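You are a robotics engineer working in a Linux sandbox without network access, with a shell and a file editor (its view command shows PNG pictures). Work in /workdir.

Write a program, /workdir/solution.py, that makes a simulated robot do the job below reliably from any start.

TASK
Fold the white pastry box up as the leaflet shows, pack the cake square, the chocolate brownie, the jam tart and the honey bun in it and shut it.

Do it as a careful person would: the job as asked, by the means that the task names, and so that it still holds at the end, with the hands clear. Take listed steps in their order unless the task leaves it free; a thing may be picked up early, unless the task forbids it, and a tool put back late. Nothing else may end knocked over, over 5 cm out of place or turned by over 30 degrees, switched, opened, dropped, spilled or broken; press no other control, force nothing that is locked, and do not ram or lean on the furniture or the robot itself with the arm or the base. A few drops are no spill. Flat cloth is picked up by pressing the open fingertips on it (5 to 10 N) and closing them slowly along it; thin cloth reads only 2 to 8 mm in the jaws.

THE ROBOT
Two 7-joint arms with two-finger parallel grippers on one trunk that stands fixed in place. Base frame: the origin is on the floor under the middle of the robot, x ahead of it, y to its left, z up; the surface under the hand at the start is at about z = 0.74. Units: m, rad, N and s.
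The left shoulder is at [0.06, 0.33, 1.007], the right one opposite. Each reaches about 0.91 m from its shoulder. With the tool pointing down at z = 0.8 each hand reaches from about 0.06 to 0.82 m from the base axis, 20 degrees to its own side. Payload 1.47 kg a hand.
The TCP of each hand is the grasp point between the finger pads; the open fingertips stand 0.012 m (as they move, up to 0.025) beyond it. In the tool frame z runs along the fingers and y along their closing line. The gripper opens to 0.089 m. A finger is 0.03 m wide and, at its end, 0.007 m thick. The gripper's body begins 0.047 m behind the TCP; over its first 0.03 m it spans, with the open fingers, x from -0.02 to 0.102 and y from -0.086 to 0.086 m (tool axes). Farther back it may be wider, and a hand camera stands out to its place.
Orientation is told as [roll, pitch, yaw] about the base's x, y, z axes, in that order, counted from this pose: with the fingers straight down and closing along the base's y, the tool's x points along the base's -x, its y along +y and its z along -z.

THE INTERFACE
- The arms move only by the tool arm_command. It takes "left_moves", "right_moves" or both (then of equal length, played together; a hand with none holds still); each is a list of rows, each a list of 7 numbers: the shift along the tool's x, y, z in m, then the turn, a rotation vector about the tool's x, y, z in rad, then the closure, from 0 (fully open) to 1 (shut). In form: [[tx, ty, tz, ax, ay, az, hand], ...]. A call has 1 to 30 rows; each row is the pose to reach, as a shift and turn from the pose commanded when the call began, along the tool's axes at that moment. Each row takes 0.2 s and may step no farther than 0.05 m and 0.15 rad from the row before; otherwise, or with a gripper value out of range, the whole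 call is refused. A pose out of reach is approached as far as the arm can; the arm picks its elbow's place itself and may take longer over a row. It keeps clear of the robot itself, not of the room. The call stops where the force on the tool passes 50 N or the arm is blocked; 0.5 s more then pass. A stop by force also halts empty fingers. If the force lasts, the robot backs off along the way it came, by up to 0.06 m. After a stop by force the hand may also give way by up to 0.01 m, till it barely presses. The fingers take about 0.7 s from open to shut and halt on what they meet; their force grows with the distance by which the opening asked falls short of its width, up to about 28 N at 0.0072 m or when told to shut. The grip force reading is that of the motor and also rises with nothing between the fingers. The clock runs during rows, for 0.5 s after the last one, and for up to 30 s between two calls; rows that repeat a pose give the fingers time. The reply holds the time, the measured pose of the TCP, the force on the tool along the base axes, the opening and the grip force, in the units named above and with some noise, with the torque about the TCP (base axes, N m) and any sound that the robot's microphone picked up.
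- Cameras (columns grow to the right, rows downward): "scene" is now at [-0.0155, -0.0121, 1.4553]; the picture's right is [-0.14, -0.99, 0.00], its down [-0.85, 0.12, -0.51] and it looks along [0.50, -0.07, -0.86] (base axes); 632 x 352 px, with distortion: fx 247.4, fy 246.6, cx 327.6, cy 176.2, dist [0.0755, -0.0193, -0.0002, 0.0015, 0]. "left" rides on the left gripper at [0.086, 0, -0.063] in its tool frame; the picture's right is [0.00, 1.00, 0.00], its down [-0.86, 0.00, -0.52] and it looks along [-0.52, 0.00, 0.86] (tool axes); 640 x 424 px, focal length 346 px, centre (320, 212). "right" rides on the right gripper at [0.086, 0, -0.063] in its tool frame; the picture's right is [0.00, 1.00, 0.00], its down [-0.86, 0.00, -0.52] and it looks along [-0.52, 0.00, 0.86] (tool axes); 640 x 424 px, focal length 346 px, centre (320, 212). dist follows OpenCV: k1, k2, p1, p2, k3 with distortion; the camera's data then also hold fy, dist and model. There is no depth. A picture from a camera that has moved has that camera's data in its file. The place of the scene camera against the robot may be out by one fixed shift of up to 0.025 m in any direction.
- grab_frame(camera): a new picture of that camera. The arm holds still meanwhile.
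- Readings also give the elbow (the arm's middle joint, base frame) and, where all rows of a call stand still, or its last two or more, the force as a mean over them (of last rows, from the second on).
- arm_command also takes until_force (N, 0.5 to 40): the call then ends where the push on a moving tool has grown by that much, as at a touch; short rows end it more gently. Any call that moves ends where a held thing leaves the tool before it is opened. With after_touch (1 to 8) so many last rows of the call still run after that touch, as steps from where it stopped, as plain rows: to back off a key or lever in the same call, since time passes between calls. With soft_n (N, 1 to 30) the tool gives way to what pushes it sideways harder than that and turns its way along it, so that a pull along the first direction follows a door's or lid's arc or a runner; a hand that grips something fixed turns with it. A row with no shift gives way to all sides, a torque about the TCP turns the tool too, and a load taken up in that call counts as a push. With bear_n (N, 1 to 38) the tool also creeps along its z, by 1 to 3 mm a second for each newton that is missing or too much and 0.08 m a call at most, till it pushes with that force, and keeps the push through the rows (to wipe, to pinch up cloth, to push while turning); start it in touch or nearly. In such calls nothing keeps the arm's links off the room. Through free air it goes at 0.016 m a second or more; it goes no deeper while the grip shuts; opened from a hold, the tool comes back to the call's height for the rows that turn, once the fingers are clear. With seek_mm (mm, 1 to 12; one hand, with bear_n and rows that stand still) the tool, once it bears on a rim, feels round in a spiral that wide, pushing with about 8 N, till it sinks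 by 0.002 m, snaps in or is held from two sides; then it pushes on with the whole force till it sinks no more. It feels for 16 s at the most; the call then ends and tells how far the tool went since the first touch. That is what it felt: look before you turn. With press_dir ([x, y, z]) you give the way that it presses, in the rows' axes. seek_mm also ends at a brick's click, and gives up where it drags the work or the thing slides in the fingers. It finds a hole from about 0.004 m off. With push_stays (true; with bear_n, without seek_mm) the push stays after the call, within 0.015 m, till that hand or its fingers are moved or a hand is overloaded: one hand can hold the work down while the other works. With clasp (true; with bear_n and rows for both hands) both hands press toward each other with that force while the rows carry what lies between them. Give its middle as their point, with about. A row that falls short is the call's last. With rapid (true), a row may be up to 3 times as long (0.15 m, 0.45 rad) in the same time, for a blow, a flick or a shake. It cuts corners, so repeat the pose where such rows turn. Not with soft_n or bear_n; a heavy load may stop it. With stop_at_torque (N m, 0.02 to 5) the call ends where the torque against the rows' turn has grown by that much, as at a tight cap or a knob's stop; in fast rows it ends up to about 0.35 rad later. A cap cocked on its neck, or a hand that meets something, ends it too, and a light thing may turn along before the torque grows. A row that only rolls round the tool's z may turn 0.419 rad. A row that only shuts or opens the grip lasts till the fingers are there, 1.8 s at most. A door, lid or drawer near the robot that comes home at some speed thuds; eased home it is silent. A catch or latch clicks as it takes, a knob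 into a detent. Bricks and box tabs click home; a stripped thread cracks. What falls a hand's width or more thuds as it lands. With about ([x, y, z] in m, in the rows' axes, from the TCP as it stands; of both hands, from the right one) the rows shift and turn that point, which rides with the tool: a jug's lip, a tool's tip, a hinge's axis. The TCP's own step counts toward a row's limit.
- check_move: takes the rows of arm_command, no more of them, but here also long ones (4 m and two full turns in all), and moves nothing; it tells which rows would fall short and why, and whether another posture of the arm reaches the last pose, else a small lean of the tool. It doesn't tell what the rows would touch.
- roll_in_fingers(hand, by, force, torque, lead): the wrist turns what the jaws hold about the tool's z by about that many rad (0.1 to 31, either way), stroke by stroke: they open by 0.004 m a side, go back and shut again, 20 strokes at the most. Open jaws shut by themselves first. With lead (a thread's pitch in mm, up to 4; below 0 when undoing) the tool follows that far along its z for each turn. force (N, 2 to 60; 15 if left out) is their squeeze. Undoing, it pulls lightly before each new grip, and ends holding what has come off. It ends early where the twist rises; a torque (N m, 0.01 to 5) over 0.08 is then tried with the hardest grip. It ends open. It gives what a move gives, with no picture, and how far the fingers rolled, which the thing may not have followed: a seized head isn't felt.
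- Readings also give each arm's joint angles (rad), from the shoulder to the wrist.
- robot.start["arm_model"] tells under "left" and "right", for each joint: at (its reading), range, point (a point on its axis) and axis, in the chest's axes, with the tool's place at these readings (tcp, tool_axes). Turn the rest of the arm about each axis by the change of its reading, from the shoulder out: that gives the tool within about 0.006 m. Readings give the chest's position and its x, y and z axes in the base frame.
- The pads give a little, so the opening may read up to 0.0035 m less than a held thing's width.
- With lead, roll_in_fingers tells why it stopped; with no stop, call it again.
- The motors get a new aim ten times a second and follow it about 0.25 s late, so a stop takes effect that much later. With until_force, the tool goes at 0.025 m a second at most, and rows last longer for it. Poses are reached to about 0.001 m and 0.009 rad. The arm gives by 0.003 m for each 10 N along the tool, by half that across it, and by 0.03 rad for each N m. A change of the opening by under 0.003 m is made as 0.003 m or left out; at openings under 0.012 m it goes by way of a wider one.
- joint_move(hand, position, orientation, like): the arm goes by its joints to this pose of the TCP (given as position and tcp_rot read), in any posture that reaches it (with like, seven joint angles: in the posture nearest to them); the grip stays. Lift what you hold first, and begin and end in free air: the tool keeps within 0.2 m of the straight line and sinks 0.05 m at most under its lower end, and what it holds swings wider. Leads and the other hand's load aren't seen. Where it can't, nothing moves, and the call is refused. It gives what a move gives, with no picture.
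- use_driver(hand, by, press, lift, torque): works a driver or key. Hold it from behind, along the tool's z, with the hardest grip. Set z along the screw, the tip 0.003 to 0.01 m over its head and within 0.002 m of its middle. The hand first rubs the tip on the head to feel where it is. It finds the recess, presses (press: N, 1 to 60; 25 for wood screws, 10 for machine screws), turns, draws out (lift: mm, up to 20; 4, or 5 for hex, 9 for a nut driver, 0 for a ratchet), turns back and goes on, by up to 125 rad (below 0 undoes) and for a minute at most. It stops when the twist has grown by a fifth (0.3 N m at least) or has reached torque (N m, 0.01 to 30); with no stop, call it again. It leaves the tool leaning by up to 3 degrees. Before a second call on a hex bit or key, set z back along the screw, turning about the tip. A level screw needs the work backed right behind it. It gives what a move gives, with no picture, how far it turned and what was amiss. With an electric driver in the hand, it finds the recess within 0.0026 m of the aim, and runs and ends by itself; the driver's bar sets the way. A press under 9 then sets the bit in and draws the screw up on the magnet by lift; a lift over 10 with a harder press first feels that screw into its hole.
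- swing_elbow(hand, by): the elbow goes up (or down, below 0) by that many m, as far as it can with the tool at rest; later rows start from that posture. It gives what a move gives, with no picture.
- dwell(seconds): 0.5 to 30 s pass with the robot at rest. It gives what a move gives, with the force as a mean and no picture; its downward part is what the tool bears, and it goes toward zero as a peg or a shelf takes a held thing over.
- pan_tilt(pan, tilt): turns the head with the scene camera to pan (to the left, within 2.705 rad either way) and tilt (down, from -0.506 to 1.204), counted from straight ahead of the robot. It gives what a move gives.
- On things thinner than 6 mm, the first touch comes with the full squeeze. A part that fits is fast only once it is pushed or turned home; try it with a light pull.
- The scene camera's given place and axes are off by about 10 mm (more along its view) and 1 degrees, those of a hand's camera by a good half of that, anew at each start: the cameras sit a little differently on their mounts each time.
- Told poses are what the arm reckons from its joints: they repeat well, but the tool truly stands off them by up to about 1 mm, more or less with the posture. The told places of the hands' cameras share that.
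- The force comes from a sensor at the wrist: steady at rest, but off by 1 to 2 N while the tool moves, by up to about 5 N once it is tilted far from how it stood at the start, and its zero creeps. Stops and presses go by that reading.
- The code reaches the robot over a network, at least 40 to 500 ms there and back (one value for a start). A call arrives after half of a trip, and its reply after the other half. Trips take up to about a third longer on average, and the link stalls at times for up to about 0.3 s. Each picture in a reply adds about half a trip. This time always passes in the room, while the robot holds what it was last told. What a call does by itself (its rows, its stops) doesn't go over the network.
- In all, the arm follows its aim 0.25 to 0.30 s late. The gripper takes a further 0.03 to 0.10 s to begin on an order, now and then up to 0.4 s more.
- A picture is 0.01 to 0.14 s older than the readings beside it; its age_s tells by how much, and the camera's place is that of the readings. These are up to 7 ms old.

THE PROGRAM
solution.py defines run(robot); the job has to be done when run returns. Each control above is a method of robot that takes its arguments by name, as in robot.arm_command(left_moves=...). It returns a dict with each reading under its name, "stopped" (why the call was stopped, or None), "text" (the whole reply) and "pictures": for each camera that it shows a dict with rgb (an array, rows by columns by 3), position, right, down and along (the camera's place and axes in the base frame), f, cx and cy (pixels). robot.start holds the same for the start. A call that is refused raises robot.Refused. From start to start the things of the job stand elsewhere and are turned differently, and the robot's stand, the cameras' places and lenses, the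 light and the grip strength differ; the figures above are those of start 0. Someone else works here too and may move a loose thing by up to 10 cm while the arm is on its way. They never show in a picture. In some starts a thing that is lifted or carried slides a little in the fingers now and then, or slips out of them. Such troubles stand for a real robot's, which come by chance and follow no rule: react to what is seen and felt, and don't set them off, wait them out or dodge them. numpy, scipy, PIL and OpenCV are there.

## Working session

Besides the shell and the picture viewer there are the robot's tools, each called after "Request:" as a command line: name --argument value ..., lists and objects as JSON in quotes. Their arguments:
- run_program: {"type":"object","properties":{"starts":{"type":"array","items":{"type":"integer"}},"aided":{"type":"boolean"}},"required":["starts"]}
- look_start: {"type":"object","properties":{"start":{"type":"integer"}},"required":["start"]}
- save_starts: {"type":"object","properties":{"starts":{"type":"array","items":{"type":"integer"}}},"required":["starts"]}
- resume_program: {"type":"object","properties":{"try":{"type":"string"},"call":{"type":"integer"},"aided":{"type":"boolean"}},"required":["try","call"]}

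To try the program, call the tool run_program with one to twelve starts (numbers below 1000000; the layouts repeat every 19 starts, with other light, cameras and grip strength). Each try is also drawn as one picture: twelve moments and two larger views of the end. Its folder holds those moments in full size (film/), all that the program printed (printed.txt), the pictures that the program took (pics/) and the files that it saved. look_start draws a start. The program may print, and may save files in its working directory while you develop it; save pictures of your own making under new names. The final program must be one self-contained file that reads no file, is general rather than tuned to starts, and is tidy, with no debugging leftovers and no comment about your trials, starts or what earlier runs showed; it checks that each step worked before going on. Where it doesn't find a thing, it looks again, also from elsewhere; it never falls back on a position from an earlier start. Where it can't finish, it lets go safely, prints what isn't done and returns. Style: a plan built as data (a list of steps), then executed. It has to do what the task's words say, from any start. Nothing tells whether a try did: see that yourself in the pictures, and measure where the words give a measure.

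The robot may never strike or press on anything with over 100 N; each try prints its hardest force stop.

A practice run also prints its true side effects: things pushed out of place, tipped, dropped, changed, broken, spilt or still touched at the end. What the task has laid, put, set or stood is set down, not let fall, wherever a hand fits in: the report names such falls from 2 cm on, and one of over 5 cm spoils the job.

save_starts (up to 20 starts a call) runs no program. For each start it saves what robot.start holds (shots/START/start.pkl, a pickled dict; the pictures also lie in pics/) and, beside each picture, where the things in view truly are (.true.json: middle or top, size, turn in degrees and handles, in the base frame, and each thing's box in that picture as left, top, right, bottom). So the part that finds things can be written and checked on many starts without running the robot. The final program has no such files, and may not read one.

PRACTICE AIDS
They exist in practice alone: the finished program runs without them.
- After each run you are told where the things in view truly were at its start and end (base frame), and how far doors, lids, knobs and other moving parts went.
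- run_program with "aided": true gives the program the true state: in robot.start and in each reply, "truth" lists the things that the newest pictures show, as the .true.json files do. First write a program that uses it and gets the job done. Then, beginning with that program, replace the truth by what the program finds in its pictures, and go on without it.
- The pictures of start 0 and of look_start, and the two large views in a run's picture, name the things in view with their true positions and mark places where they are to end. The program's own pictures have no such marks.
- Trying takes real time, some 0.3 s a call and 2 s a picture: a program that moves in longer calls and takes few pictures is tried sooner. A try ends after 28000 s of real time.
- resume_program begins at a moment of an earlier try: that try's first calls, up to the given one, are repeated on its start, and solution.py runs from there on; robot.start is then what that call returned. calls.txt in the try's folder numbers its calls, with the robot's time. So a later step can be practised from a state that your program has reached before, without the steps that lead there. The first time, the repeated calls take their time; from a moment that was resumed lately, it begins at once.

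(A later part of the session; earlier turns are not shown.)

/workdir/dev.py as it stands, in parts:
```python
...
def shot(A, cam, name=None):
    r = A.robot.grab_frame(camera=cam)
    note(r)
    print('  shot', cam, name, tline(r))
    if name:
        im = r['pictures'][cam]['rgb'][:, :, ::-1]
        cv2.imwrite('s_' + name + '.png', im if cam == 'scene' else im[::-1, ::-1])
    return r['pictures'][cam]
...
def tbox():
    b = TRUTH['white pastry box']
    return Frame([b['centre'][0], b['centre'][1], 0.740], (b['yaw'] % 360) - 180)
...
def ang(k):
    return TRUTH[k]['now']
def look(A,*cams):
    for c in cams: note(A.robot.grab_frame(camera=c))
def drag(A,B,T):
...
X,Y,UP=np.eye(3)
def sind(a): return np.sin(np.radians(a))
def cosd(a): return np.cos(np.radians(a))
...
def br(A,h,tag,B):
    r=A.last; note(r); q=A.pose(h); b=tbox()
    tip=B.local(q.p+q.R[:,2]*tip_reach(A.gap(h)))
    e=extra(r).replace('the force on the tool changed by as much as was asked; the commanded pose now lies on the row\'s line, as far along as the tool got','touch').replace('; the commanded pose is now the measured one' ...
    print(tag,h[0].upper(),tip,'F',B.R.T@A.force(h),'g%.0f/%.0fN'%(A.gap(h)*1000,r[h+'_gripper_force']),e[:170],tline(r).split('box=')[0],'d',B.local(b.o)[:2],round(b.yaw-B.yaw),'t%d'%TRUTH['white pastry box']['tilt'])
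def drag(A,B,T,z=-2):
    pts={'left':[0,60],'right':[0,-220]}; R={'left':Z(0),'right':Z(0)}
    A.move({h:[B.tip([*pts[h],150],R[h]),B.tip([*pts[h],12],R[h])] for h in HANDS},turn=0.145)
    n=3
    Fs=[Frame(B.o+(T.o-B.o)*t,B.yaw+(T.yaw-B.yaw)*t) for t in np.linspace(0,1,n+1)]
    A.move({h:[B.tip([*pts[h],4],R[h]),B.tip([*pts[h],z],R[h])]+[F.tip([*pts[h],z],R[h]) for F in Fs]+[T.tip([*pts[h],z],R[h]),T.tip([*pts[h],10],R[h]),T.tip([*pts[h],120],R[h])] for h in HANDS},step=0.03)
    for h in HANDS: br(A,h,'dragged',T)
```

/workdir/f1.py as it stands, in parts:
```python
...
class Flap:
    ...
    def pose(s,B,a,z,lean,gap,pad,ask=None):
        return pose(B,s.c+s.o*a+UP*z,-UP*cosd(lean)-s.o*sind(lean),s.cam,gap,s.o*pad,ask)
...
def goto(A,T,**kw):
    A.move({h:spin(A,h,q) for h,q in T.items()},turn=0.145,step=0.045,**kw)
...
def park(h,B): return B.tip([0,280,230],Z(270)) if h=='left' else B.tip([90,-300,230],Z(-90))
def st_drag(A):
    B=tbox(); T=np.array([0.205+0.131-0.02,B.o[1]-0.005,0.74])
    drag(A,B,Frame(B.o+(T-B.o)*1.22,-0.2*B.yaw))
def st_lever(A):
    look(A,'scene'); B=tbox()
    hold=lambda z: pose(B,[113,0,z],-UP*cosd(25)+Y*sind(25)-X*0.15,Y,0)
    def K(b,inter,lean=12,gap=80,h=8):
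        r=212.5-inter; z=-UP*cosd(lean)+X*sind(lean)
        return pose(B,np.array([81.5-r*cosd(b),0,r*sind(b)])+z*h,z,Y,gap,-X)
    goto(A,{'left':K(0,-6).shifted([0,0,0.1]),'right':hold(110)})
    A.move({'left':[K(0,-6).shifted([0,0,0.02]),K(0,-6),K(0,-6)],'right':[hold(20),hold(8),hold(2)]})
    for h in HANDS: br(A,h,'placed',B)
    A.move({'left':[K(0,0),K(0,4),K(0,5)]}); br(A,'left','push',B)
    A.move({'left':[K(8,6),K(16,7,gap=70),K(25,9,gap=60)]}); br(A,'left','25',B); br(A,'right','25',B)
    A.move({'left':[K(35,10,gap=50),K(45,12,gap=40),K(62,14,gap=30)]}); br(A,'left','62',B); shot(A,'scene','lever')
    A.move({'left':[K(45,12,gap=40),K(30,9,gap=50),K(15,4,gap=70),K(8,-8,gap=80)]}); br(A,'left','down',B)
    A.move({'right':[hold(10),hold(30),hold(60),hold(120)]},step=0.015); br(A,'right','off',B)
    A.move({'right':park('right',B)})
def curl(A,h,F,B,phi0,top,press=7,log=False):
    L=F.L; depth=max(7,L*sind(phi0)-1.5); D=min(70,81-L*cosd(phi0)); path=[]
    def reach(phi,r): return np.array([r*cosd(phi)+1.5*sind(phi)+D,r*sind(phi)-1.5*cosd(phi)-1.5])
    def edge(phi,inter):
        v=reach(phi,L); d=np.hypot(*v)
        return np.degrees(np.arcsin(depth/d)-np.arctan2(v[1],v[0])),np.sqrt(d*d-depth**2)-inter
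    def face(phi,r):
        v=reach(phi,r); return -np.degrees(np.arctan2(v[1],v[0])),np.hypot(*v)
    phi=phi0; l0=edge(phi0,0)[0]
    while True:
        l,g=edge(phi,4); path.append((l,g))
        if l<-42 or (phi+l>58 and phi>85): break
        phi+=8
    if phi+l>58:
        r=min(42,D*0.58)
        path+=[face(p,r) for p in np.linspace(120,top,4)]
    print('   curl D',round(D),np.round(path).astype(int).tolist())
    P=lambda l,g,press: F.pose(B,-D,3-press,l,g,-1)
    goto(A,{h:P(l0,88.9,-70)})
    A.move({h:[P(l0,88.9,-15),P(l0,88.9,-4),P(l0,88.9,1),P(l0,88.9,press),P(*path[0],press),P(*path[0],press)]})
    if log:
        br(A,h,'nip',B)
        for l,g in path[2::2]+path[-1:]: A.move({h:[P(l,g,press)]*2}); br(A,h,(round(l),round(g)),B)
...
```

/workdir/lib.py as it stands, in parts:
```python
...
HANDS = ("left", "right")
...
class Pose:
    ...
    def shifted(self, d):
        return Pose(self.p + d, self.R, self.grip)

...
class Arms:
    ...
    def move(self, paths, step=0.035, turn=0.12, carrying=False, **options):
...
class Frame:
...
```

Request:
resume_program --try "024_start17" --call 13 --aided true

```text
start 17: the program ran to its end; ended at 103 s after 42 calls; force stops 0; side effects: none; picture: runs/025_start17/film.png
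truly, at the start (base frame, m): white pastry box middle [0.383, -0.165, 0.741], turned -176.0 degrees; cake square middle [0.535, 0.1, 0.752], turned 143.0 degrees; white pastry box inside top [0.383, -0.167, 0.743], turned -176.0 degrees; chocolate brownie middle [0.423, 0.258, 0.751], turned 101.0 degrees; jam tart middle [0.279, 0.058, 0.75], turned 169.0 degrees; honey bun middle [0.369, 0.143, 0.752], turned 29.0 degrees; box leaflet middle [0.647, -0.187, 0.873], turned -85.0 degrees; white pastry box back wall middle [0.39, -0.276, 0.741], turned to -0.0 degrees (shut 90.0, open 0.0); white pastry box left back ear middle [0.496, -0.269, 0.741], turned to 0.0 degrees (shut 90.0, open 0.0); white pastry box left side middle [0.489, -0.158, 0.741], turned to 0.0 degrees (shut 90.0, open 0.0); white pastry box right back ear middle [0.285, -0.282, 0.741], turned to 0.0 degrees (shut 90.0, open 0.0); white pastry box lid middle [0.397, -0.382, 0.741], turned to 0.0 degrees (shut 90.0, open 0.0); white pastry box left lid wing middle [0.493, -0.379, 0.741], turned to 0.0 degrees (shut 90.0, open 0.0); white pastry box right side middle [0.277, -0.172, 0.741], turned to 0.0 degrees (shut 90.0, open 0.0); white pastry box front wall middle [0.376, -0.054, 0.741], turned to -0.0 degrees (shut 90.0, open 0.0); white pastry box left front ear middle [0.482, -0.046, 0.741], turned to -0.0 degrees (shut 90.0, open 0.0)
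truly, at the end (base frame, m): white pastry box middle [0.255, -0.187, 0.741], turned -176.0 degrees; cake square middle [0.535, 0.1, 0.752], turned 143.0 degrees; white pastry box inside top [0.255, -0.189, 0.743], turned -176.0 degrees; chocolate brownie middle [0.423, 0.258, 0.751], turned 101.0 degrees; jam tart middle [0.279, 0.058, 0.75], turned 169.0 degrees; honey bun middle [0.369, 0.143, 0.752], turned 29.0 degrees; white pastry box left side middle [0.36, -0.18, 0.749], turned to 17.8 degrees (shut 90.0, open 0.0); white pastry box left back ear middle [0.368, -0.29, 0.749], turned to 0.3 degrees (shut 90.0, open 0.0); white pastry box left front ear middle [0.352, -0.068, 0.749], turned to -0.0 degrees (shut 90.0, open 0.0); box leaflet middle [0.647, -0.187, 0.873], turned -85.0 degrees; white pastry box back wall middle [0.263, -0.298, 0.743], turned to 3.4 degrees (shut 90.0, open 0.0); white pastry box front wall middle [0.247, -0.076, 0.742], turned to 0.1 degrees (shut 90.0, open 0.0); white pastry box wall top middle [0.245, -0.048, 0.742], turned to -0.1 degrees (shut 90.0, open 0.0); white pastry box left lid wing middle [0.367, -0.4, 0.748], turned to 1.4 degrees (shut 90.0, open 0.0); white pastry box inner wall middle [0.243, -0.021, 0.742], turned to -0.0 degrees (shut 90.0, open 0.0); white pastry box lid middle [0.271, -0.404, 0.747], turned to -1.2 degrees (shut 90.0, open 0.0)
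truly, parts that move: white pastry box back wall turns from 90 (shut) to 0 (open) degrees: -0 at the start, -0 to 20.9 on the way, 3.4 at the end; white pastry box left back ear turns from 90 (shut) to 0 (open) degrees: 0 at the start, 0 to 0.4 on the way, 0.3 at the end; white pastry box left side turns from 90 (shut) to 0 (open) degrees: 0 at the start, 0 to 50.7 on the way, 17.8 at the end; white pastry box right back ear turns from 90 (shut) to 0 (open) degrees: 0 at the start, -0.1 to 0 on the way, -0.1 at the end; white pastry box lid turns from 90 (shut) to 0 (open) degrees: 0 at the start, -1.7 to 0 on the way, -1.2 at the end; white pastry box left lid wing turns from 90 (shut) to 0 (open) degrees: 0 at the start, 0 to 1.4 on the way, 1.4 at the end; white pastry box right side turns from 90 (shut) to 0 (open) degrees: 0 at the start, 0 to 46.9 on the way, 19.8 at the end; white pastry box front wall turns from 90 (shut) to 0 (open) degrees: -0 at the start, -0 to 2.2 on the way, 0.1 at the end
```

```bash
cd /workdir && cat runs/025*/log.txt | sed 's/ fw=1//; s/ bw=3//'
```

```text
== st_near after call 0
   curl D 32 [[7, 77], [2, 77], [-3, 76], [-8, 75], [-12, 74], [-17, 72], [-22, 70], [-27, 67], [-32, 65], [-37, 62], [-42, 58]]
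nip L [-88.5  -2.4  -2.7] F [-3.8  3.3 11.2] g79/8N  Ls=18 Rs=3  d [ 1. -1.] 0 t0
(-3, 76) L [-87.   -3.1   4.1] F [-1.7  2.6 10.9] g78/9N  Ls=18 Rs=17  d [ 3.  -2.1] 0 t0
(-12, 74) L [-83.9  -3.1  10.1] F [-0.1  1.8  9. ] g76/7N  Ls=18 Rs=31 fw=0  d [ 5.  -2.1] 0 t0
(-22, 70) L [-81.3  -0.9  10.9] F [ 0.8 -1.   3.1] g71/1N  Ls=18 Rs=15  d [14.  -1.2] -1 t0
(-32, 65) L [-77.   -0.3  14.1] F [-0.3  0.2  3.2] g65/0N  Ls=18 Rs=15  d [13.  -1.2] -1 t0
(-42, 58) L [-70.9   0.   16.4] F [-0.5  0.1  3.1] g59/0N  Ls=18 Rs=15  d [13.  -1.2] -1 t0
(-42, 58) L [-70.9   0.   16.3] F [-0.4  0.   3.1] g59/0N  Ls=18 Rs=15  d [13.  -1.2] -1 t0
rest L [-93.8   0.6  76.5] F [-0.2  0.   0.7] g89/0N  Ls=18 Rs=15  d [16.  -1.3] -1 t0
== st_near2 after call 11
   curl D 33 [[1, 77], [-4, 76], [-8, 75], [-13, 73], [-18, 71], [-22, 69], [-27, 66], [-32, 63], [-37, 59], [-41, 56], [-46, 52]]
nip L [-88.   -2.2   1.7] F [-4.   4.  11.9] g79/8N  Ls=18 Rs=16  d [ 1. -1.] 0 t0
(-8, 75) L [-84.3  -3.3   7.7] F [-2.   1.8 10. ] g77/7N  Ls=18 Rs=32  d [ 3. -2.] 0 t0
(-18, 71) L [-81.1  -3.6  13.1] F [-2.4  0.8  9.6] g73/7N  Ls=18 Rs=47  d [ 4. -2.] 0 t0
(-27, 66) L [-76.7  -0.4  11.9] F [0.2 0.9 3.7] g66/1N  Ls=18 Rs=20  d [18.  0.] 0 t0
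(-37, 59) L [-71.6  -0.1  14.3] F [-0.3  1.1  2.9] g60/0N  Ls=18 Rs=20  d [17.  1.] 0 t0
(-46, 52) L [-66.   -0.4  15. ] F [-0.9  0.4  3.3] g53/0N  Ls=18 Rs=20  d [17.  1.] 0 t0
(-46, 52) L [-66.   -0.4  15. ] F [-0.8  0.4  3.2] g53/0N  Ls=18 Rs=20  d [17.  1.] 0 t0
rest L [-93.3   0.3  76.3] F [0.1 0.3 0.4] g89/0N  Ls=18 Rs=20  d [21.  0.] -1 t0
== st_far after call 22
   curl D 34 [[1, 77], [-4, 76], [-8, 75], [-13, 73], [-17, 70], [-22, 68], [-27, 65], [-31, 62], [-36, 58], [-40, 54], [-45, 50]]
nip R [89.9  0.8  1.6] F [ 3.2 -1.3 15.2] g80/13N  Ls=18 Rs=20 Lw=1  d [3.  0.1] 0 t0
(-8, 75) R [88.7  0.9  7.9] F [ 2.7 -2.  14.8] g78/10N  Ls=34 Rs=20  d [3.  0.1] 0 t0
(-17, 70) R [80.9  0.   7.2] F [ 0.5 -0.2  1.7] g71/0N  Ls=24 Rs=20 Lw=1  d [-20.   -2.3] 1 t0
(-27, 65) R [77.   0.1 11.3] F [ 0.2 -0.8  2.5] g66/0N  Ls=24 Rs=20 Lw=1  d [-20.   -2.3] 1 t0
(-36, 58) R [70.8  0.2 13.8] F [ 0.5 -0.3  2.5] g59/0N  Ls=24 Rs=20  d [-20.   -2.3] 1 t0
(-45, 50) R [64.9  0.  14.7] F [ 0.5 -0.5  2.4] g51/0N  Ls=24 Rs=20  d [-20.   -2.3] 2 t0
(-45, 50) R [64.9 -0.  14.6] F [ 0.4 -0.3  2.5] g51/0N  Ls=24 Rs=20  d [-20.   -2.3] 2 t0
rest R [91.4  0.2 76.1] F [-0.1  0.1 -0.2] g89/0N  Ls=24 Rs=20 Lw=1  d [-20.9  -3.4] 2 t0
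== st_far2 after call 35
   curl D 36 [[1, 77], [-3, 76], [-8, 74], [-12, 72], [-17, 69], [-21, 66], [-25, 63], [-29, 59], [-33, 55], [-37, 51], [-33, 32], [-33, 27], [-31, 23], [-26, 20]]
top R [55.2 -0.4  0.9] F [ 1.1 -0.3  2.8] g20/0N  Ls=13 Rs=20 bw=5 Lw=1  d [-71.   -1.8] 0 t13
rest R [90.3 -0.4 76.6] F [ 0.1 -0.3 -0.1] g89/0N  Ls=18 lid=-1 Lw=1  d [-79.1  -5.6] 3 t0
  shot scene sides Ls=18 lid=-1 Lw=1 box=[0.255, -0.187, 0.741] -176.0 tilt 0
== end 42
```

```bash
cd /workdir
python3 - <<'E'
s=open('/workdir/f1.py').read()
a=s.index("def st_drag(")
s=s[:a]+'''def st_drag(A):
    B=tbox(); T=np.array([0.205+0.131-0.016,B.o[1]-0.005,0.74])
    drag(A,B,Frame(B.o+(T-B.o)*1.22,-0.2*B.yaw))
def st_lever(A):
    look(A,'scene'); B=tbox()
    hold=lambda z: pose(B,[106,-10,z],-UP*cosd(25)+Y*sind(25)-X*0.25,Y,0)
    def K(b,inter,lean=12,gap=80,h=8,ask=None):
        r=212.5-inter; z=-UP*cosd(lean)+X*sind(lean)
        return pose(B,np.array([81.5-r*cosd(b),0,r*sind(b)])+z*h,z,Y,gap,-X,ask)
    def N(b,lean,r=22,gap=3,ask=0):
        z=-UP*cosd(lean)+X*sind(lean)
        return pose(B,np.array([83.5-163*cosd(b),0,1.5+163*sind(b)])-z*r,z,Y,gap,None,ask)
    goto(A,{'left':K(0,-6).shifted([0,0,0.1]),'right':hold(110)})
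    A.move({'left':[K(0,-6).shifted([0,0,0.02]),K(0,-6),K(0,-6)],'right':[hold(20),hold(9),hold(3)]})
    for h in HANDS: br(A,h,'placed',B)
    A.move({'left':[K(0,0),K(0,4),K(0,5),K(8,6),K(16,7,gap=70),K(25,8,gap=60),K(35,8,gap=50),K(45,8,15,gap=40),K(55,7,18,gap=30,h=12),K(63,5,22,gap=24,h=22)]}); br(A,'left','63',B); br(A,'right','63',B)
    A.move({'left':[N(63,24,gap=12,ask=12),N(63,24),N(63,24),N(63,24)]}); br(A,'left','pinch',B); shot(A,'scene','lever')
    A.move({'left':[N(50,20),N(38,15),N(25,10),N(12,5),N(0,0),N(0,-20)],'right':[hold(4),hold(8),hold(25),hold(60),hold(100),hold(120)]}); br(A,'left','down',B)
    A.move({'left':[N(0,15),N(0,20),N(0,20,gap=30,ask=30),N(0,20,gap=45,ask=45),N(0,20,gap=45,ask=45),N(0,10,100,gap=45,ask=45)]}); br(A,'left','free',B)
def holder(B,h,at,z,lean=15):
    s=1 if h=='left' else -1
    return pose(B,[*at,z],-UP*cosd(lean)-Y*s*sind(lean),-X,0)
def sweep(A,h,F,B,phi0,top,at,log=False):
    L=F.L; o='left' if h=='right' else 'right'; depth=min(14,L*sind(phi0)-2)
    def edge(phi,inter,lean,gap):
        a=(L-inter)*cosd(phi)+1.5*sind(phi); z=1.5+(L-inter)*sind(phi)-1.5*cosd(phi)
        return F.pose(B,a-depth*sind(lean),z-depth*cosd(lean),lean,gap,1)
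    def face(phi,lean,gap,r=L-10):
        return F.pose(B,r*cosd(phi)+1.5*sind(phi),1.5+r*sind(phi)-1.5*cosd(phi),lean,gap,1)
    ph=np.linspace(phi0,80,5)
    up=[edge(phi0,-7,18,50),edge(phi0,4,18,50)]+[edge(p,4,l,g) for p,l,g in zip(ph[1:],(18,15,10,5),(45,40,35,30))] if phi0<70 else [face(phi0-15,10,40)]
    up+=[face(p,0,28) for p in np.linspace(100,top,5)]
    goto(A,{h:up[0].shifted([0,0,0.08]),o:holder(B,o,at,90)})
    A.move({h:[up[0].shifted([0,0,0.02]),up[0],up[0]],o:[holder(B,o,at,z) for z in (15,5,-3)]}); br(A,o,'hold',B)
    A.move({h:up+[up[-1]]*2},step=0.02); br(A,h,'top',B)
    A.move({h:up[:-6:-1]+[face(80,0,35),face(80,0,35).shifted([0,0,0.06])]},step=0.02); br(A,h,'rest',B)
    A.move({o:holder(B,o,at,90)})
def st_far(A):
    look(A,'left'); sweep(A,'right',Flap([81.5,-50,0],X,49.5,-Y),tbox(),ang('left side'),155,(0,60))
def st_near(A):
    look(A,'left'); sweep(A,'left',Flap([-81.5,50,0],-X,49.5,Y),tbox(),ang('right side'),155,(0,-60))
    shot(A,'scene','sides')
STAGES=[st_drag,st_lever,st_far,st_near]
'''
open('/workdir/f1.py','w').write(s)
E
./mk drag near f1.py
```

```text
(no output)
```

Request:
run_program --starts '[17]' --aided true

```text
start 17: the program ran to its end; ended at 63 s after 25 calls; force stops 4, the hardest at 66 N; side effects: none; picture: runs/026_start17/film.png
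truly, at the start (base frame, m): white pastry box middle [0.383, -0.165, 0.741], turned -176.0 degrees; cake square middle [0.535, 0.1, 0.752], turned 143.0 degrees; white pastry box inside top [0.383, -0.167, 0.743], turned -176.0 degrees; chocolate brownie middle [0.423, 0.258, 0.751], turned 101.0 degrees; jam tart middle [0.279, 0.058, 0.75], turned 169.0 degrees; honey bun middle [0.369, 0.143, 0.752], turned 29.0 degrees; box leaflet middle [0.647, -0.187, 0.873], turned -85.0 degrees; white pastry box back wall middle [0.39, -0.276, 0.741], turned to -0.0 degrees (shut 90.0, open 0.0); white pastry box left back ear middle [0.496, -0.269, 0.741], turned to 0.0 degrees (shut 90.0, open 0.0); white pastry box left side middle [0.489, -0.158, 0.741], turned to 0.0 degrees (shut 90.0, open 0.0); white pastry box right back ear middle [0.285, -0.282, 0.741], turned to 0.0 degrees (shut 90.0, open 0.0); white pastry box lid middle [0.397, -0.382, 0.741], turned to 0.0 degrees (shut 90.0, open 0.0); white pastry box left lid wing middle [0.493, -0.379, 0.741], turned to 0.0 degrees (shut 90.0, open 0.0); white pastry box right side middle [0.277, -0.172, 0.741], turned to 0.0 degrees (shut 90.0, open 0.0); white pastry box front wall middle [0.376, -0.054, 0.741], turned to -0.0 degrees (shut 90.0, open 0.0); white pastry box left front ear middle [0.482, -0.046, 0.741], turned to -0.0 degrees (shut 90.0, open 0.0)
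truly, at the end (base frame, m): white pastry box middle [0.318, -0.17, 0.741], turned 179.0 degrees; cake square middle [0.535, 0.1, 0.752], turned 143.0 degrees; white pastry box inside top [0.318, -0.172, 0.743], turned 179.0 degrees; white pastry box right side middle [0.218, -0.169, 0.758], turned to 41.7 degrees (shut 90.0, open 0.0); white pastry box right front ear middle [0.22, -0.056, 0.758], turned to 0.0 degrees (shut 90.0, open 0.0); white pastry box front wall middle [0.319, -0.059, 0.742], turned to 0.1 degrees (shut 90.0, open 0.0); white pastry box left side middle [0.407, -0.171, 0.765], turned to 72.1 degrees (shut 90.0, open 0.0); white pastry box left back ear middle [0.406, -0.282, 0.765], turned to -1.5 degrees (shut 90.0, open 0.0); white pastry box back wall middle [0.317, -0.281, 0.743], turned to 4.4 degrees (shut 90.0, open 0.0); white pastry box wall top middle [0.32, -0.031, 0.742], turned to -0.0 degrees (shut 90.0, open 0.0); white pastry box right back ear middle [0.216, -0.28, 0.757], turned to -1.4 degrees (shut 90.0, open 0.0); white pastry box inner wall middle [0.32, -0.004, 0.742], turned to -0.0 degrees (shut 90.0, open 0.0); white pastry box left front ear middle [0.409, -0.059, 0.765], turned to -0.9 degrees (shut 90.0, open 0.0); white pastry box lid middle [0.315, -0.387, 0.748], turned to -2.1 degrees (shut 90.0, open 0.0); white pastry box left lid wing middle [0.411, -0.392, 0.749], turned to 1.4 degrees (shut 90.0, open 0.0); white pastry box right lid wing middle [0.219, -0.389, 0.749], turned to 0.1 degrees (shut 90.0, open 0.0)
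truly, parts that move: white pastry box back wall turns from 90 (shut) to 0 (open) degrees: -0 at the start, -0 to 24.5 on the way, 4.4 at the end; white pastry box left back ear turns from 90 (shut) to 0 (open) degrees: 0 at the start, -6.8 to 0.3 on the way, -1.5 at the end; white pastry box left side turns from 90 (shut) to 0 (open) degrees: 0 at the start, 0 to 138.1 on the way, 72.1 at the end; white pastry box right back ear turns from 90 (shut) to 0 (open) degrees: 0 at the start, -6.5 to 0 on the way, -1.4 at the end; white pastry box lid turns from 90 (shut) to 0 (open) degrees: 0 at the start, -2.1 to 7.1 on the way, -2.1 at the end; white pastry box left lid wing turns from 90 (shut) to 0 (open) degrees: 0 at the start, 0 to 5.4 on the way, 1.4 at the end; white pastry box right side turns from 90 (shut) to 0 (open) degrees: 0 at the start, 0 to 54.7 on the way, 41.7 at the end; white pastry box front wall turns from 90 (shut) to 0 (open) degrees: -0 at the start, -0 to 1.1 on the way, 0.1 at the end
```

```bash
cd /workdir && cat runs/026*/log.txt; CROP=200,40,340 ./mont 26 2 0.7
```

```text
== st_drag after call 0
dragged L [ -0.6  60.5 120.3] F [ 0.1 -0.2  0.7] g0/17N    d [12.9 -0.7] 1 t0
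dragged R [  -0.8 -220.2  120.1] F [-0.   0.1  0. ] g0/19N    d [12.9 -0.7] 1 t0
== st_lever after call 2
placed L [-97.2   0.4   0.9] F [-0.2  0.1  0.2] g80/0N    d [0. 0.] 0 t0
placed R [105.1 -10.5   8.6] F [-4.5 -2.7 19.6] g0/18N    d [0. 0.] 0 t0
63 L [  2.2  -1.3 170.4] F [-5.2 -0.3  1.3] g25/2N  Ls=54 Rs=9 fw=1 bw=24 Lw=5  d [44.  0.] -1 t59
63 R [110.2 -10.4  10.5] F [ 1.  -1.8 20.9] g0/19N  Ls=54 Rs=9 fw=1 bw=24 Lw=5  d [44.  0.] -1 t59
pinch L [ -3.8  -1.4 167.5] F [-4.8  0.1  0.8] g3/21N  Ls=54 Rs=7 fw=1 bw=24 Lw=5  d [46.  0.] -1 t60
  shot scene lever Ls=54 fw=1 bw=24 lid=7 Lw=5 box=[0.365, -0.172, 0.817] 179.0 tilt 60
down L [-72.8  -0.1  22.2] F [0.1 0.1 1.3] g3/21N  Ls=27 Rbe=-6 fw=1 bw=6  d [2. 2.] 0 t0
free L [-98.5  -0.1 100.8] F [0.2 0.1 0.1] g45/0N  Ls=27 Rbe=-2 fw=1 bw=6  d [2. 2.] 0 t0
== st_far after call 11
hold L [ 0.1 59.   3.6] F [-2.1  3.5 12.1] g0/20N  Ls=27 Rs=55 Rbe=-2 fw=1 bw=6 lid=-1 Lw=1  d [ 1. -1.] 0 t0
top R [ 36.2 -48.8  24.7] F [ 2.4 -1.1  9.4] g29/2N  Ls=138 Rs=54 Lfe=-7 Lbe=-7 Rbe=-2 bw=3 lid=-2 Lw=1  d [-4. -2.] -3 t0
rest R [ 71.5 -50.3 100.4] F [ 0.1  0.1 -0.3] g34/0N  Ls=72 Rs=54 Lfe=-1 Lbe=-2 Rbe=-2 bw=4 lid=-2 Lw=1  d [-4. -2.] -3 t0
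== st_near after call 18
hold R [ 21.4 -40.   48.5] F [0.5 0.5 0.5] g0/20N stops so far: 2, the hardest at 66 N | stopped in row 17 (left hand): the force on the tool passed its limit at 66 N (the readings are from after the stop) (hand on the o Ls=72 Rs=54 Lfe=-1 Lbe=-2 Rbe=-2 bw=4 lid=-2 Lw=1  d [0. 0.] 0 t0
top L [-104.8   12.6   62. ] F [-1.1 -1.2  0.1] g50/0N stops so far: 3, the hardest at 66 N | stopped in row 7 (right hand): the force on the tool passed its limit at 56 N (the readings are from after the stop) (hand on the o Ls=72 Rs=54 Lfe=-1 Lbe=-2 Rbe=-2 bw=4 lid=-2 Lw=1  d [0. 0.] 0 t0
rest L [-81.3  23.9  31.3] F [-4.9 -2.  -0.2] g28/0N stops so far: 4, the hardest at 66 N | stopped in row 6 (left hand): the force on the tool passed its limit at 58 N (the readings are from after the stop) (hand on the ot Ls=72 Rs=41 Lfe=-1 Lbe=-2 Rbe=-1 bw=4 lid=-2 Lw=1  d [0.9 1.1] 2 t0
  shot scene sides Ls=72 Rs=42 Lfe=-1 Lbe=-2 Rbe=-1 bw=4 lid=-2 Lw=1 box=[0.318, -0.17, 0.741] 179.0 tilt 0
== end 25
```

View /workdir/v/a.png

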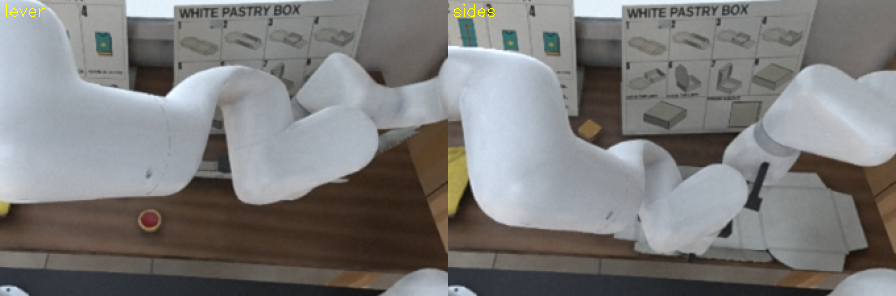

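```bash
cd /workdir && ls && cat lib.py && cat dev.py
```

```text
__pycache__
dev.py
e1.py
e2.py
e3.py
e4.py
e5.py
e6.py
e7.py
f1.py
kin.py
lib.py
main.py
mk
mont
pics
rect.py
runs
shots
solution.py
start0
v
import re
import numpy as np
import cv2
from scipy.spatial.transform import Rotation as Rot

HANDS = ("left", "right")
DOWN = np.diag([-1.0, 1.0, -1.0])


def rot(axis, deg):
    return Rot.from_euler(axis, deg, degrees=True).as_matrix()


def unit(v):
    v = np.asarray(v, float)
    return v / np.linalg.norm(v)


def turn_between(a, b):
    return Rot.from_matrix(a.T @ b).as_rotvec()


class Pose:
    def __init__(self, p, R, grip=None):
        self.p, self.R, self.grip = np.array(p, float), np.array(R, float), grip

    def shifted(self, d):
        return Pose(self.p + d, self.R, self.grip)

    def toward(self, other, t):
        R = self.R @ Rot.from_rotvec(t * turn_between(self.R, other.R)).as_matrix()
        return Pose(self.p + t * (other.p - self.p), R, self.grip + t * (other.grip - self.grip))


class Arms:
    def __init__(self, robot):
        self.robot = robot
        self.last = robot.start
        self.aim = {}
        for h in HANDS:
            self.aim[h] = self.pose(h)
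            self.aim[h].grip = float(np.clip(1 - self.gap(h) / 0.0889, 0, 1))

    def pose(self, h):
        R = Rot.from_euler("xyz", self.last[h + "_tcp_rot"]).as_matrix() @ DOWN
        return Pose(self.last[h + "_position"], R, self.aim[h].grip if h in self.aim else 0.0)

    def gap(self, h):
        return self.last[h + "_finger_gap"]

    def force(self, h):
        return np.array(self.last[h + "_contact_force"])

    def rows(self, paths, step, turn):
        n = max(len(p) for p in paths.values())
        out = {h: [] for h in paths}
        at = {h: self.aim[h] for h in paths}
        for i in range(n):
            to = {}
            for h, p in paths.items():
                q = p[min(i, len(p) - 1)]
                to[h] = Pose(q.p, q.R, at[h].grip if q.grip is None else q.grip)
            k = max(max(np.linalg.norm(to[h].p - at[h].p) / step,
                        np.linalg.norm(turn_between(at[h].R, to[h].R)) / turn) for h in paths)
            k = max(1, int(np.ceil(k - 1e-6)))
            for h in paths:
                out[h] += [at[h].toward(to[h], (j + 1) / k) for j in range(k)]
            at = to
        return out

    def move(self, paths, step=0.035, turn=0.12, carrying=False, **options):
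        paths = {h: p if isinstance(p, list) else [p] for h, p in paths.items()}
        rows = self.rows(paths, step, turn)
        n, i = len(next(iter(rows.values()))), 0
        while i < n:
            args = {}
            for h, r in rows.items():
                a = self.aim[h]
                args[h + "_moves"] = [[*map(float, a.R.T @ (q.p - a.p)), *map(float, turn_between(a.R, q.R)),
                                       float(np.clip(q.grip, 0, 1))] for q in r[i:i + 30]]
            self.last = self.robot.arm_command(**args, **options)
            stopped = self.last["stopped"]
            for h, r in rows.items():
                self.aim[h] = r[i:i + 30][-1]
            if stopped or "bear_n" in options or "soft_n" in options or "out of reach" in self.last["text"]:
                for h in rows:
                    self.aim[h] = self.pose(h)
            if stopped and not carrying and "held thing left" in self.last["text"]:
                row = i + int(re.search(r"stopped in row (\d+)", self.last["text"]).group(1)) - 1
                return self.move({h: r[row:] for h, r in rows.items()}, step, turn, **options)
            if stopped:
                return stopped
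            i += 30


OPEN = 0.0889


def tip_reach(gap):
    s = (0.035465 - (OPEN - gap) / 2) / 0.055
    return 0.0122 + 0.055 * np.sqrt(1 - s * s) - 0.042039


class Frame:
    def __init__(self, origin, yaw):
        self.o, self.yaw = np.array(origin, float), yaw
        self.R = rot("z", yaw)

    def at(self, mm):
        return self.o + self.R @ np.asarray(mm, float) / 1000

    def local(self, p):
        return self.R.T @ (np.asarray(p) - self.o) * 1000

    def tip(self, mm, R, gap=0.0, point=(0, 0, 0)):
        R = self.R @ R
        off = np.asarray(point, float) / 1000 + [0, 0, tip_reach(gap / 1000)]
        return Pose(self.at(mm) - R @ off, R, 1 - gap / 1000 / OPEN)

import json, pickle
np.set_printoptions(precision=1, suppress=True, linewidth=200)
TRUTH = {}
def note(r):
    for x in r.get('truth') or []:
        TRUTH[x['name'].replace('white pastry box ', '')] = dict(x, t=r.get('time'))
SHORT = {'left side':'Ls','right side':'Rs','left front ear':'Lfe','right front ear':'Rfe','left back ear':'Lbe','right back ear':'Rbe','front wall':'fw','wall top':'wt','inner wall':'iw','back wall':'bw','lid':'lid','left lid wing':'Lw','right lid wing':'Rw','lid flap':'flap'}
def tline(r):
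    T = {x['name'].replace('white pastry box ', ''): x for x in r.get('truth') or []}
    s = ' '.join(f"{b}={T[a]['now']:.0f}" for a, b in SHORT.items() if a in T and abs(T[a]['now'])>0.4)
    b = T.get('white pastry box')
    return s + (f" box={b['centre']} {b['yaw']} tilt {b['tilt']}" if b else '')
def extra(r):
    skip=('time','left_','right_','chest','head','left joints','right joints')
    return ' | '.join(l for l in r['text'].split('\n') if not l.startswith(skip))
def shot(A, cam, name=None):
    r = A.robot.grab_frame(camera=cam)
    note(r)
    print('  shot', cam, name, tline(r))
    if name:
        im = r['pictures'][cam]['rgb'][:, :, ::-1]
        cv2.imwrite('s_' + name + '.png', im if cam == 'scene' else im[::-1, ::-1])
    return r['pictures'][cam]
def show(A, h, tag=''):
    r = A.last; note(r)
    print(tag, h, 't', r['time'], 'p', A.pose(h).p * 1000, 'err', (A.pose(h).p - A.aim[h].p) * 1000, 'F', A.force(h), 'gap', A.gap(h), r['stopped'] or '', extra(r), tline(r))
_LOG = []
def print(*a):
    with open('log.txt', 'a') as f: f.write(' '.join(map(str, a)) + '\n')
def tbox():
    b = TRUTH['white pastry box']
    return Frame([b['centre'][0], b['centre'][1], 0.740], (b['yaw'] % 360) - 180)
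def show(A, h, tag='', B=None):
    r = A.last; note(r); B = B or tbox(); q = A.pose(h)
    tip = B.local(q.p + q.R[:, 2] * tip_reach(A.gap(h)))
    e = extra(r).replace('the force on the tool changed by as much as was asked; the commanded pose now lies on the row\'s line, as far along as the tool got','touch')
    print(tag, h[0].upper(), 'tip', tip, 'err', B.R.T @ (q.p - A.aim[h].p) * 1000, 'F', B.R.T @ A.force(h), 'gap', round(A.gap(h)*1000,1), e, tline(r))
def yawed(h, A, to, z=None):
    """spin the vertical tool to an absolute yaw through its free range"""
    R = A.aim[h].R @ DOWN.T; s = 1 if h == 'left' else -1
    y = s * np.degrees(np.arctan2(R[1, 0], R[0, 0])); y = (y + 40) % 360 - 40
    return [s * v for v in np.linspace(y, s * to, 4)[1:]]
Z=lambda a: rot('z',a)@DOWN
def brief(A,h,tag,B,pt=(0,0,0),keys=None):
    r=A.last; note(r); q=A.pose(h)
    tip=B.local(q.p+q.R@(np.array(pt)/1000+[0,0,tip_reach(A.gap(h))]))
    e=extra(r).replace('the force on the tool changed by as much as was asked; the commanded pose now lies on the row\'s line, as far along as the tool got','touch')
    b=tbox()
    print(tag,h[0].upper(),tip,'F',B.R.T@A.force(h),e[:150],tline(r).split('box=')[0],'d',B.local(b.o)[:2],round(b.yaw-B.yaw))
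def press(A,h,want,n=3):
    for i in range(n):
        d=A.force(h)-want
        if np.linalg.norm(d)<1.2: break
        A.move({h:[A.aim[h].shifted(d*[0.0004,0.0004,0.00045])]*2})
def ang(k):
    return TRUTH[k]['now']
def look(A,*cams):
    for c in cams: note(A.robot.grab_frame(camera=c))
def drag(A,B,T):
    pts={'left':[0,60],'right':[0,-220]}; R={'left':Z(-0+270),'right':Z(-270)}
    R={'left':Z(0),'right':Z(0)}
    A.move({h:[B.tip([*pts[h],150],R[h]),B.tip([*pts[h],15],R[h])] for h in HANDS},turn=0.145)
    A.move({h:[B.tip([*pts[h],-0.5],R[h])]*2 for h in HANDS},step=0.005)
    for h in HANDS: brief(A,h,'dragpress',B)
    n=8
    Fs=[Frame(B.o+(T.o-B.o)*t,B.yaw+(T.yaw-B.yaw)*t) for t in np.linspace(0,1,n+1)[1:]]
    A.move({h:[F.tip([*pts[h],-0.5],R[h]) for F in Fs] for h in HANDS},step=0.01)
    for h in HANDS: brief(A,h,'dragged',T)
    A.move({h:[T.tip([*pts[h],120],R[h])] for h in HANDS})
X,Y,UP=np.eye(3)
def sind(a): return np.sin(np.radians(a))
def cosd(a): return np.cos(np.radians(a))
def axes(along,camera):
    z=unit(along); x=unit(camera-np.dot(camera,z)*z)
    return np.column_stack([x,np.cross(z,x),z])
def pose(B,tip,along,camera,gap=0,pad=None,ask=None):
    R=axes(along,camera)
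    side=0 if pad is None else np.sign(R[:,1]@pad)
    q=B.tip(tip,R,gap,(0,side*gap/2,0))
    if ask is not None: q.grip=1-ask/88.9
    return q
def spin(A,h,q,z=None):
    """poses that turn the vertical tool to q's yaw through the wrist's free range, on the way to q"""
    s=1 if h=='left' else -1
    def yaw(R):
        x=R[:,0]; y=R[:,1]; v=np.array([-x[0]+y[1],-x[1]-y[0]])
        return (s*np.degrees(np.arctan2(v[1],v[0]))+45)%360-45
    a=A.aim[h]; y0,y1=yaw(a.R),yaw(q.R)
    if abs(y1-y0)<120: return [q]
    return [Pose(a.p+(q.p-a.p)*t,Z(s*(y0+(y1-y0)*t))) for t in (1/3,2/3)]+[q]
def br(A,h,tag,B):
    r=A.last; note(r); q=A.pose(h); b=tbox()
    tip=B.local(q.p+q.R[:,2]*tip_reach(A.gap(h)))
    e=extra(r).replace('the force on the tool changed by as much as was asked; the commanded pose now lies on the row\'s line, as far along as the tool got','touch').replace('; the commanded pose is now the measured one','')
    print(tag,h[0].upper(),tip,'F',B.R.T@A.force(h),'g%.0f/%.0fN'%(A.gap(h)*1000,r[h+'_gripper_force']),e[:170],tline(r).split('box=')[0],'d',B.local(b.o)[:2],round(b.yaw-B.yaw),'t%d'%TRUTH['white pastry box']['tilt'])
def drag(A,B,T,z=-2):
    pts={'left':[0,60],'right':[0,-220]}; R={'left':Z(0),'right':Z(0)}
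    A.move({h:[B.tip([*pts[h],150],R[h]),B.tip([*pts[h],12],R[h])] for h in HANDS},turn=0.145)
    n=3
    Fs=[Frame(B.o+(T.o-B.o)*t,B.yaw+(T.yaw-B.yaw)*t) for t in np.linspace(0,1,n+1)]
    A.move({h:[B.tip([*pts[h],4],R[h]),B.tip([*pts[h],z],R[h])]+[F.tip([*pts[h],z],R[h]) for F in Fs]+[T.tip([*pts[h],z],R[h]),T.tip([*pts[h],10],R[h]),T.tip([*pts[h],120],R[h])] for h in HANDS},step=0.03)
    for h in HANDS: br(A,h,'dragged',T)
```

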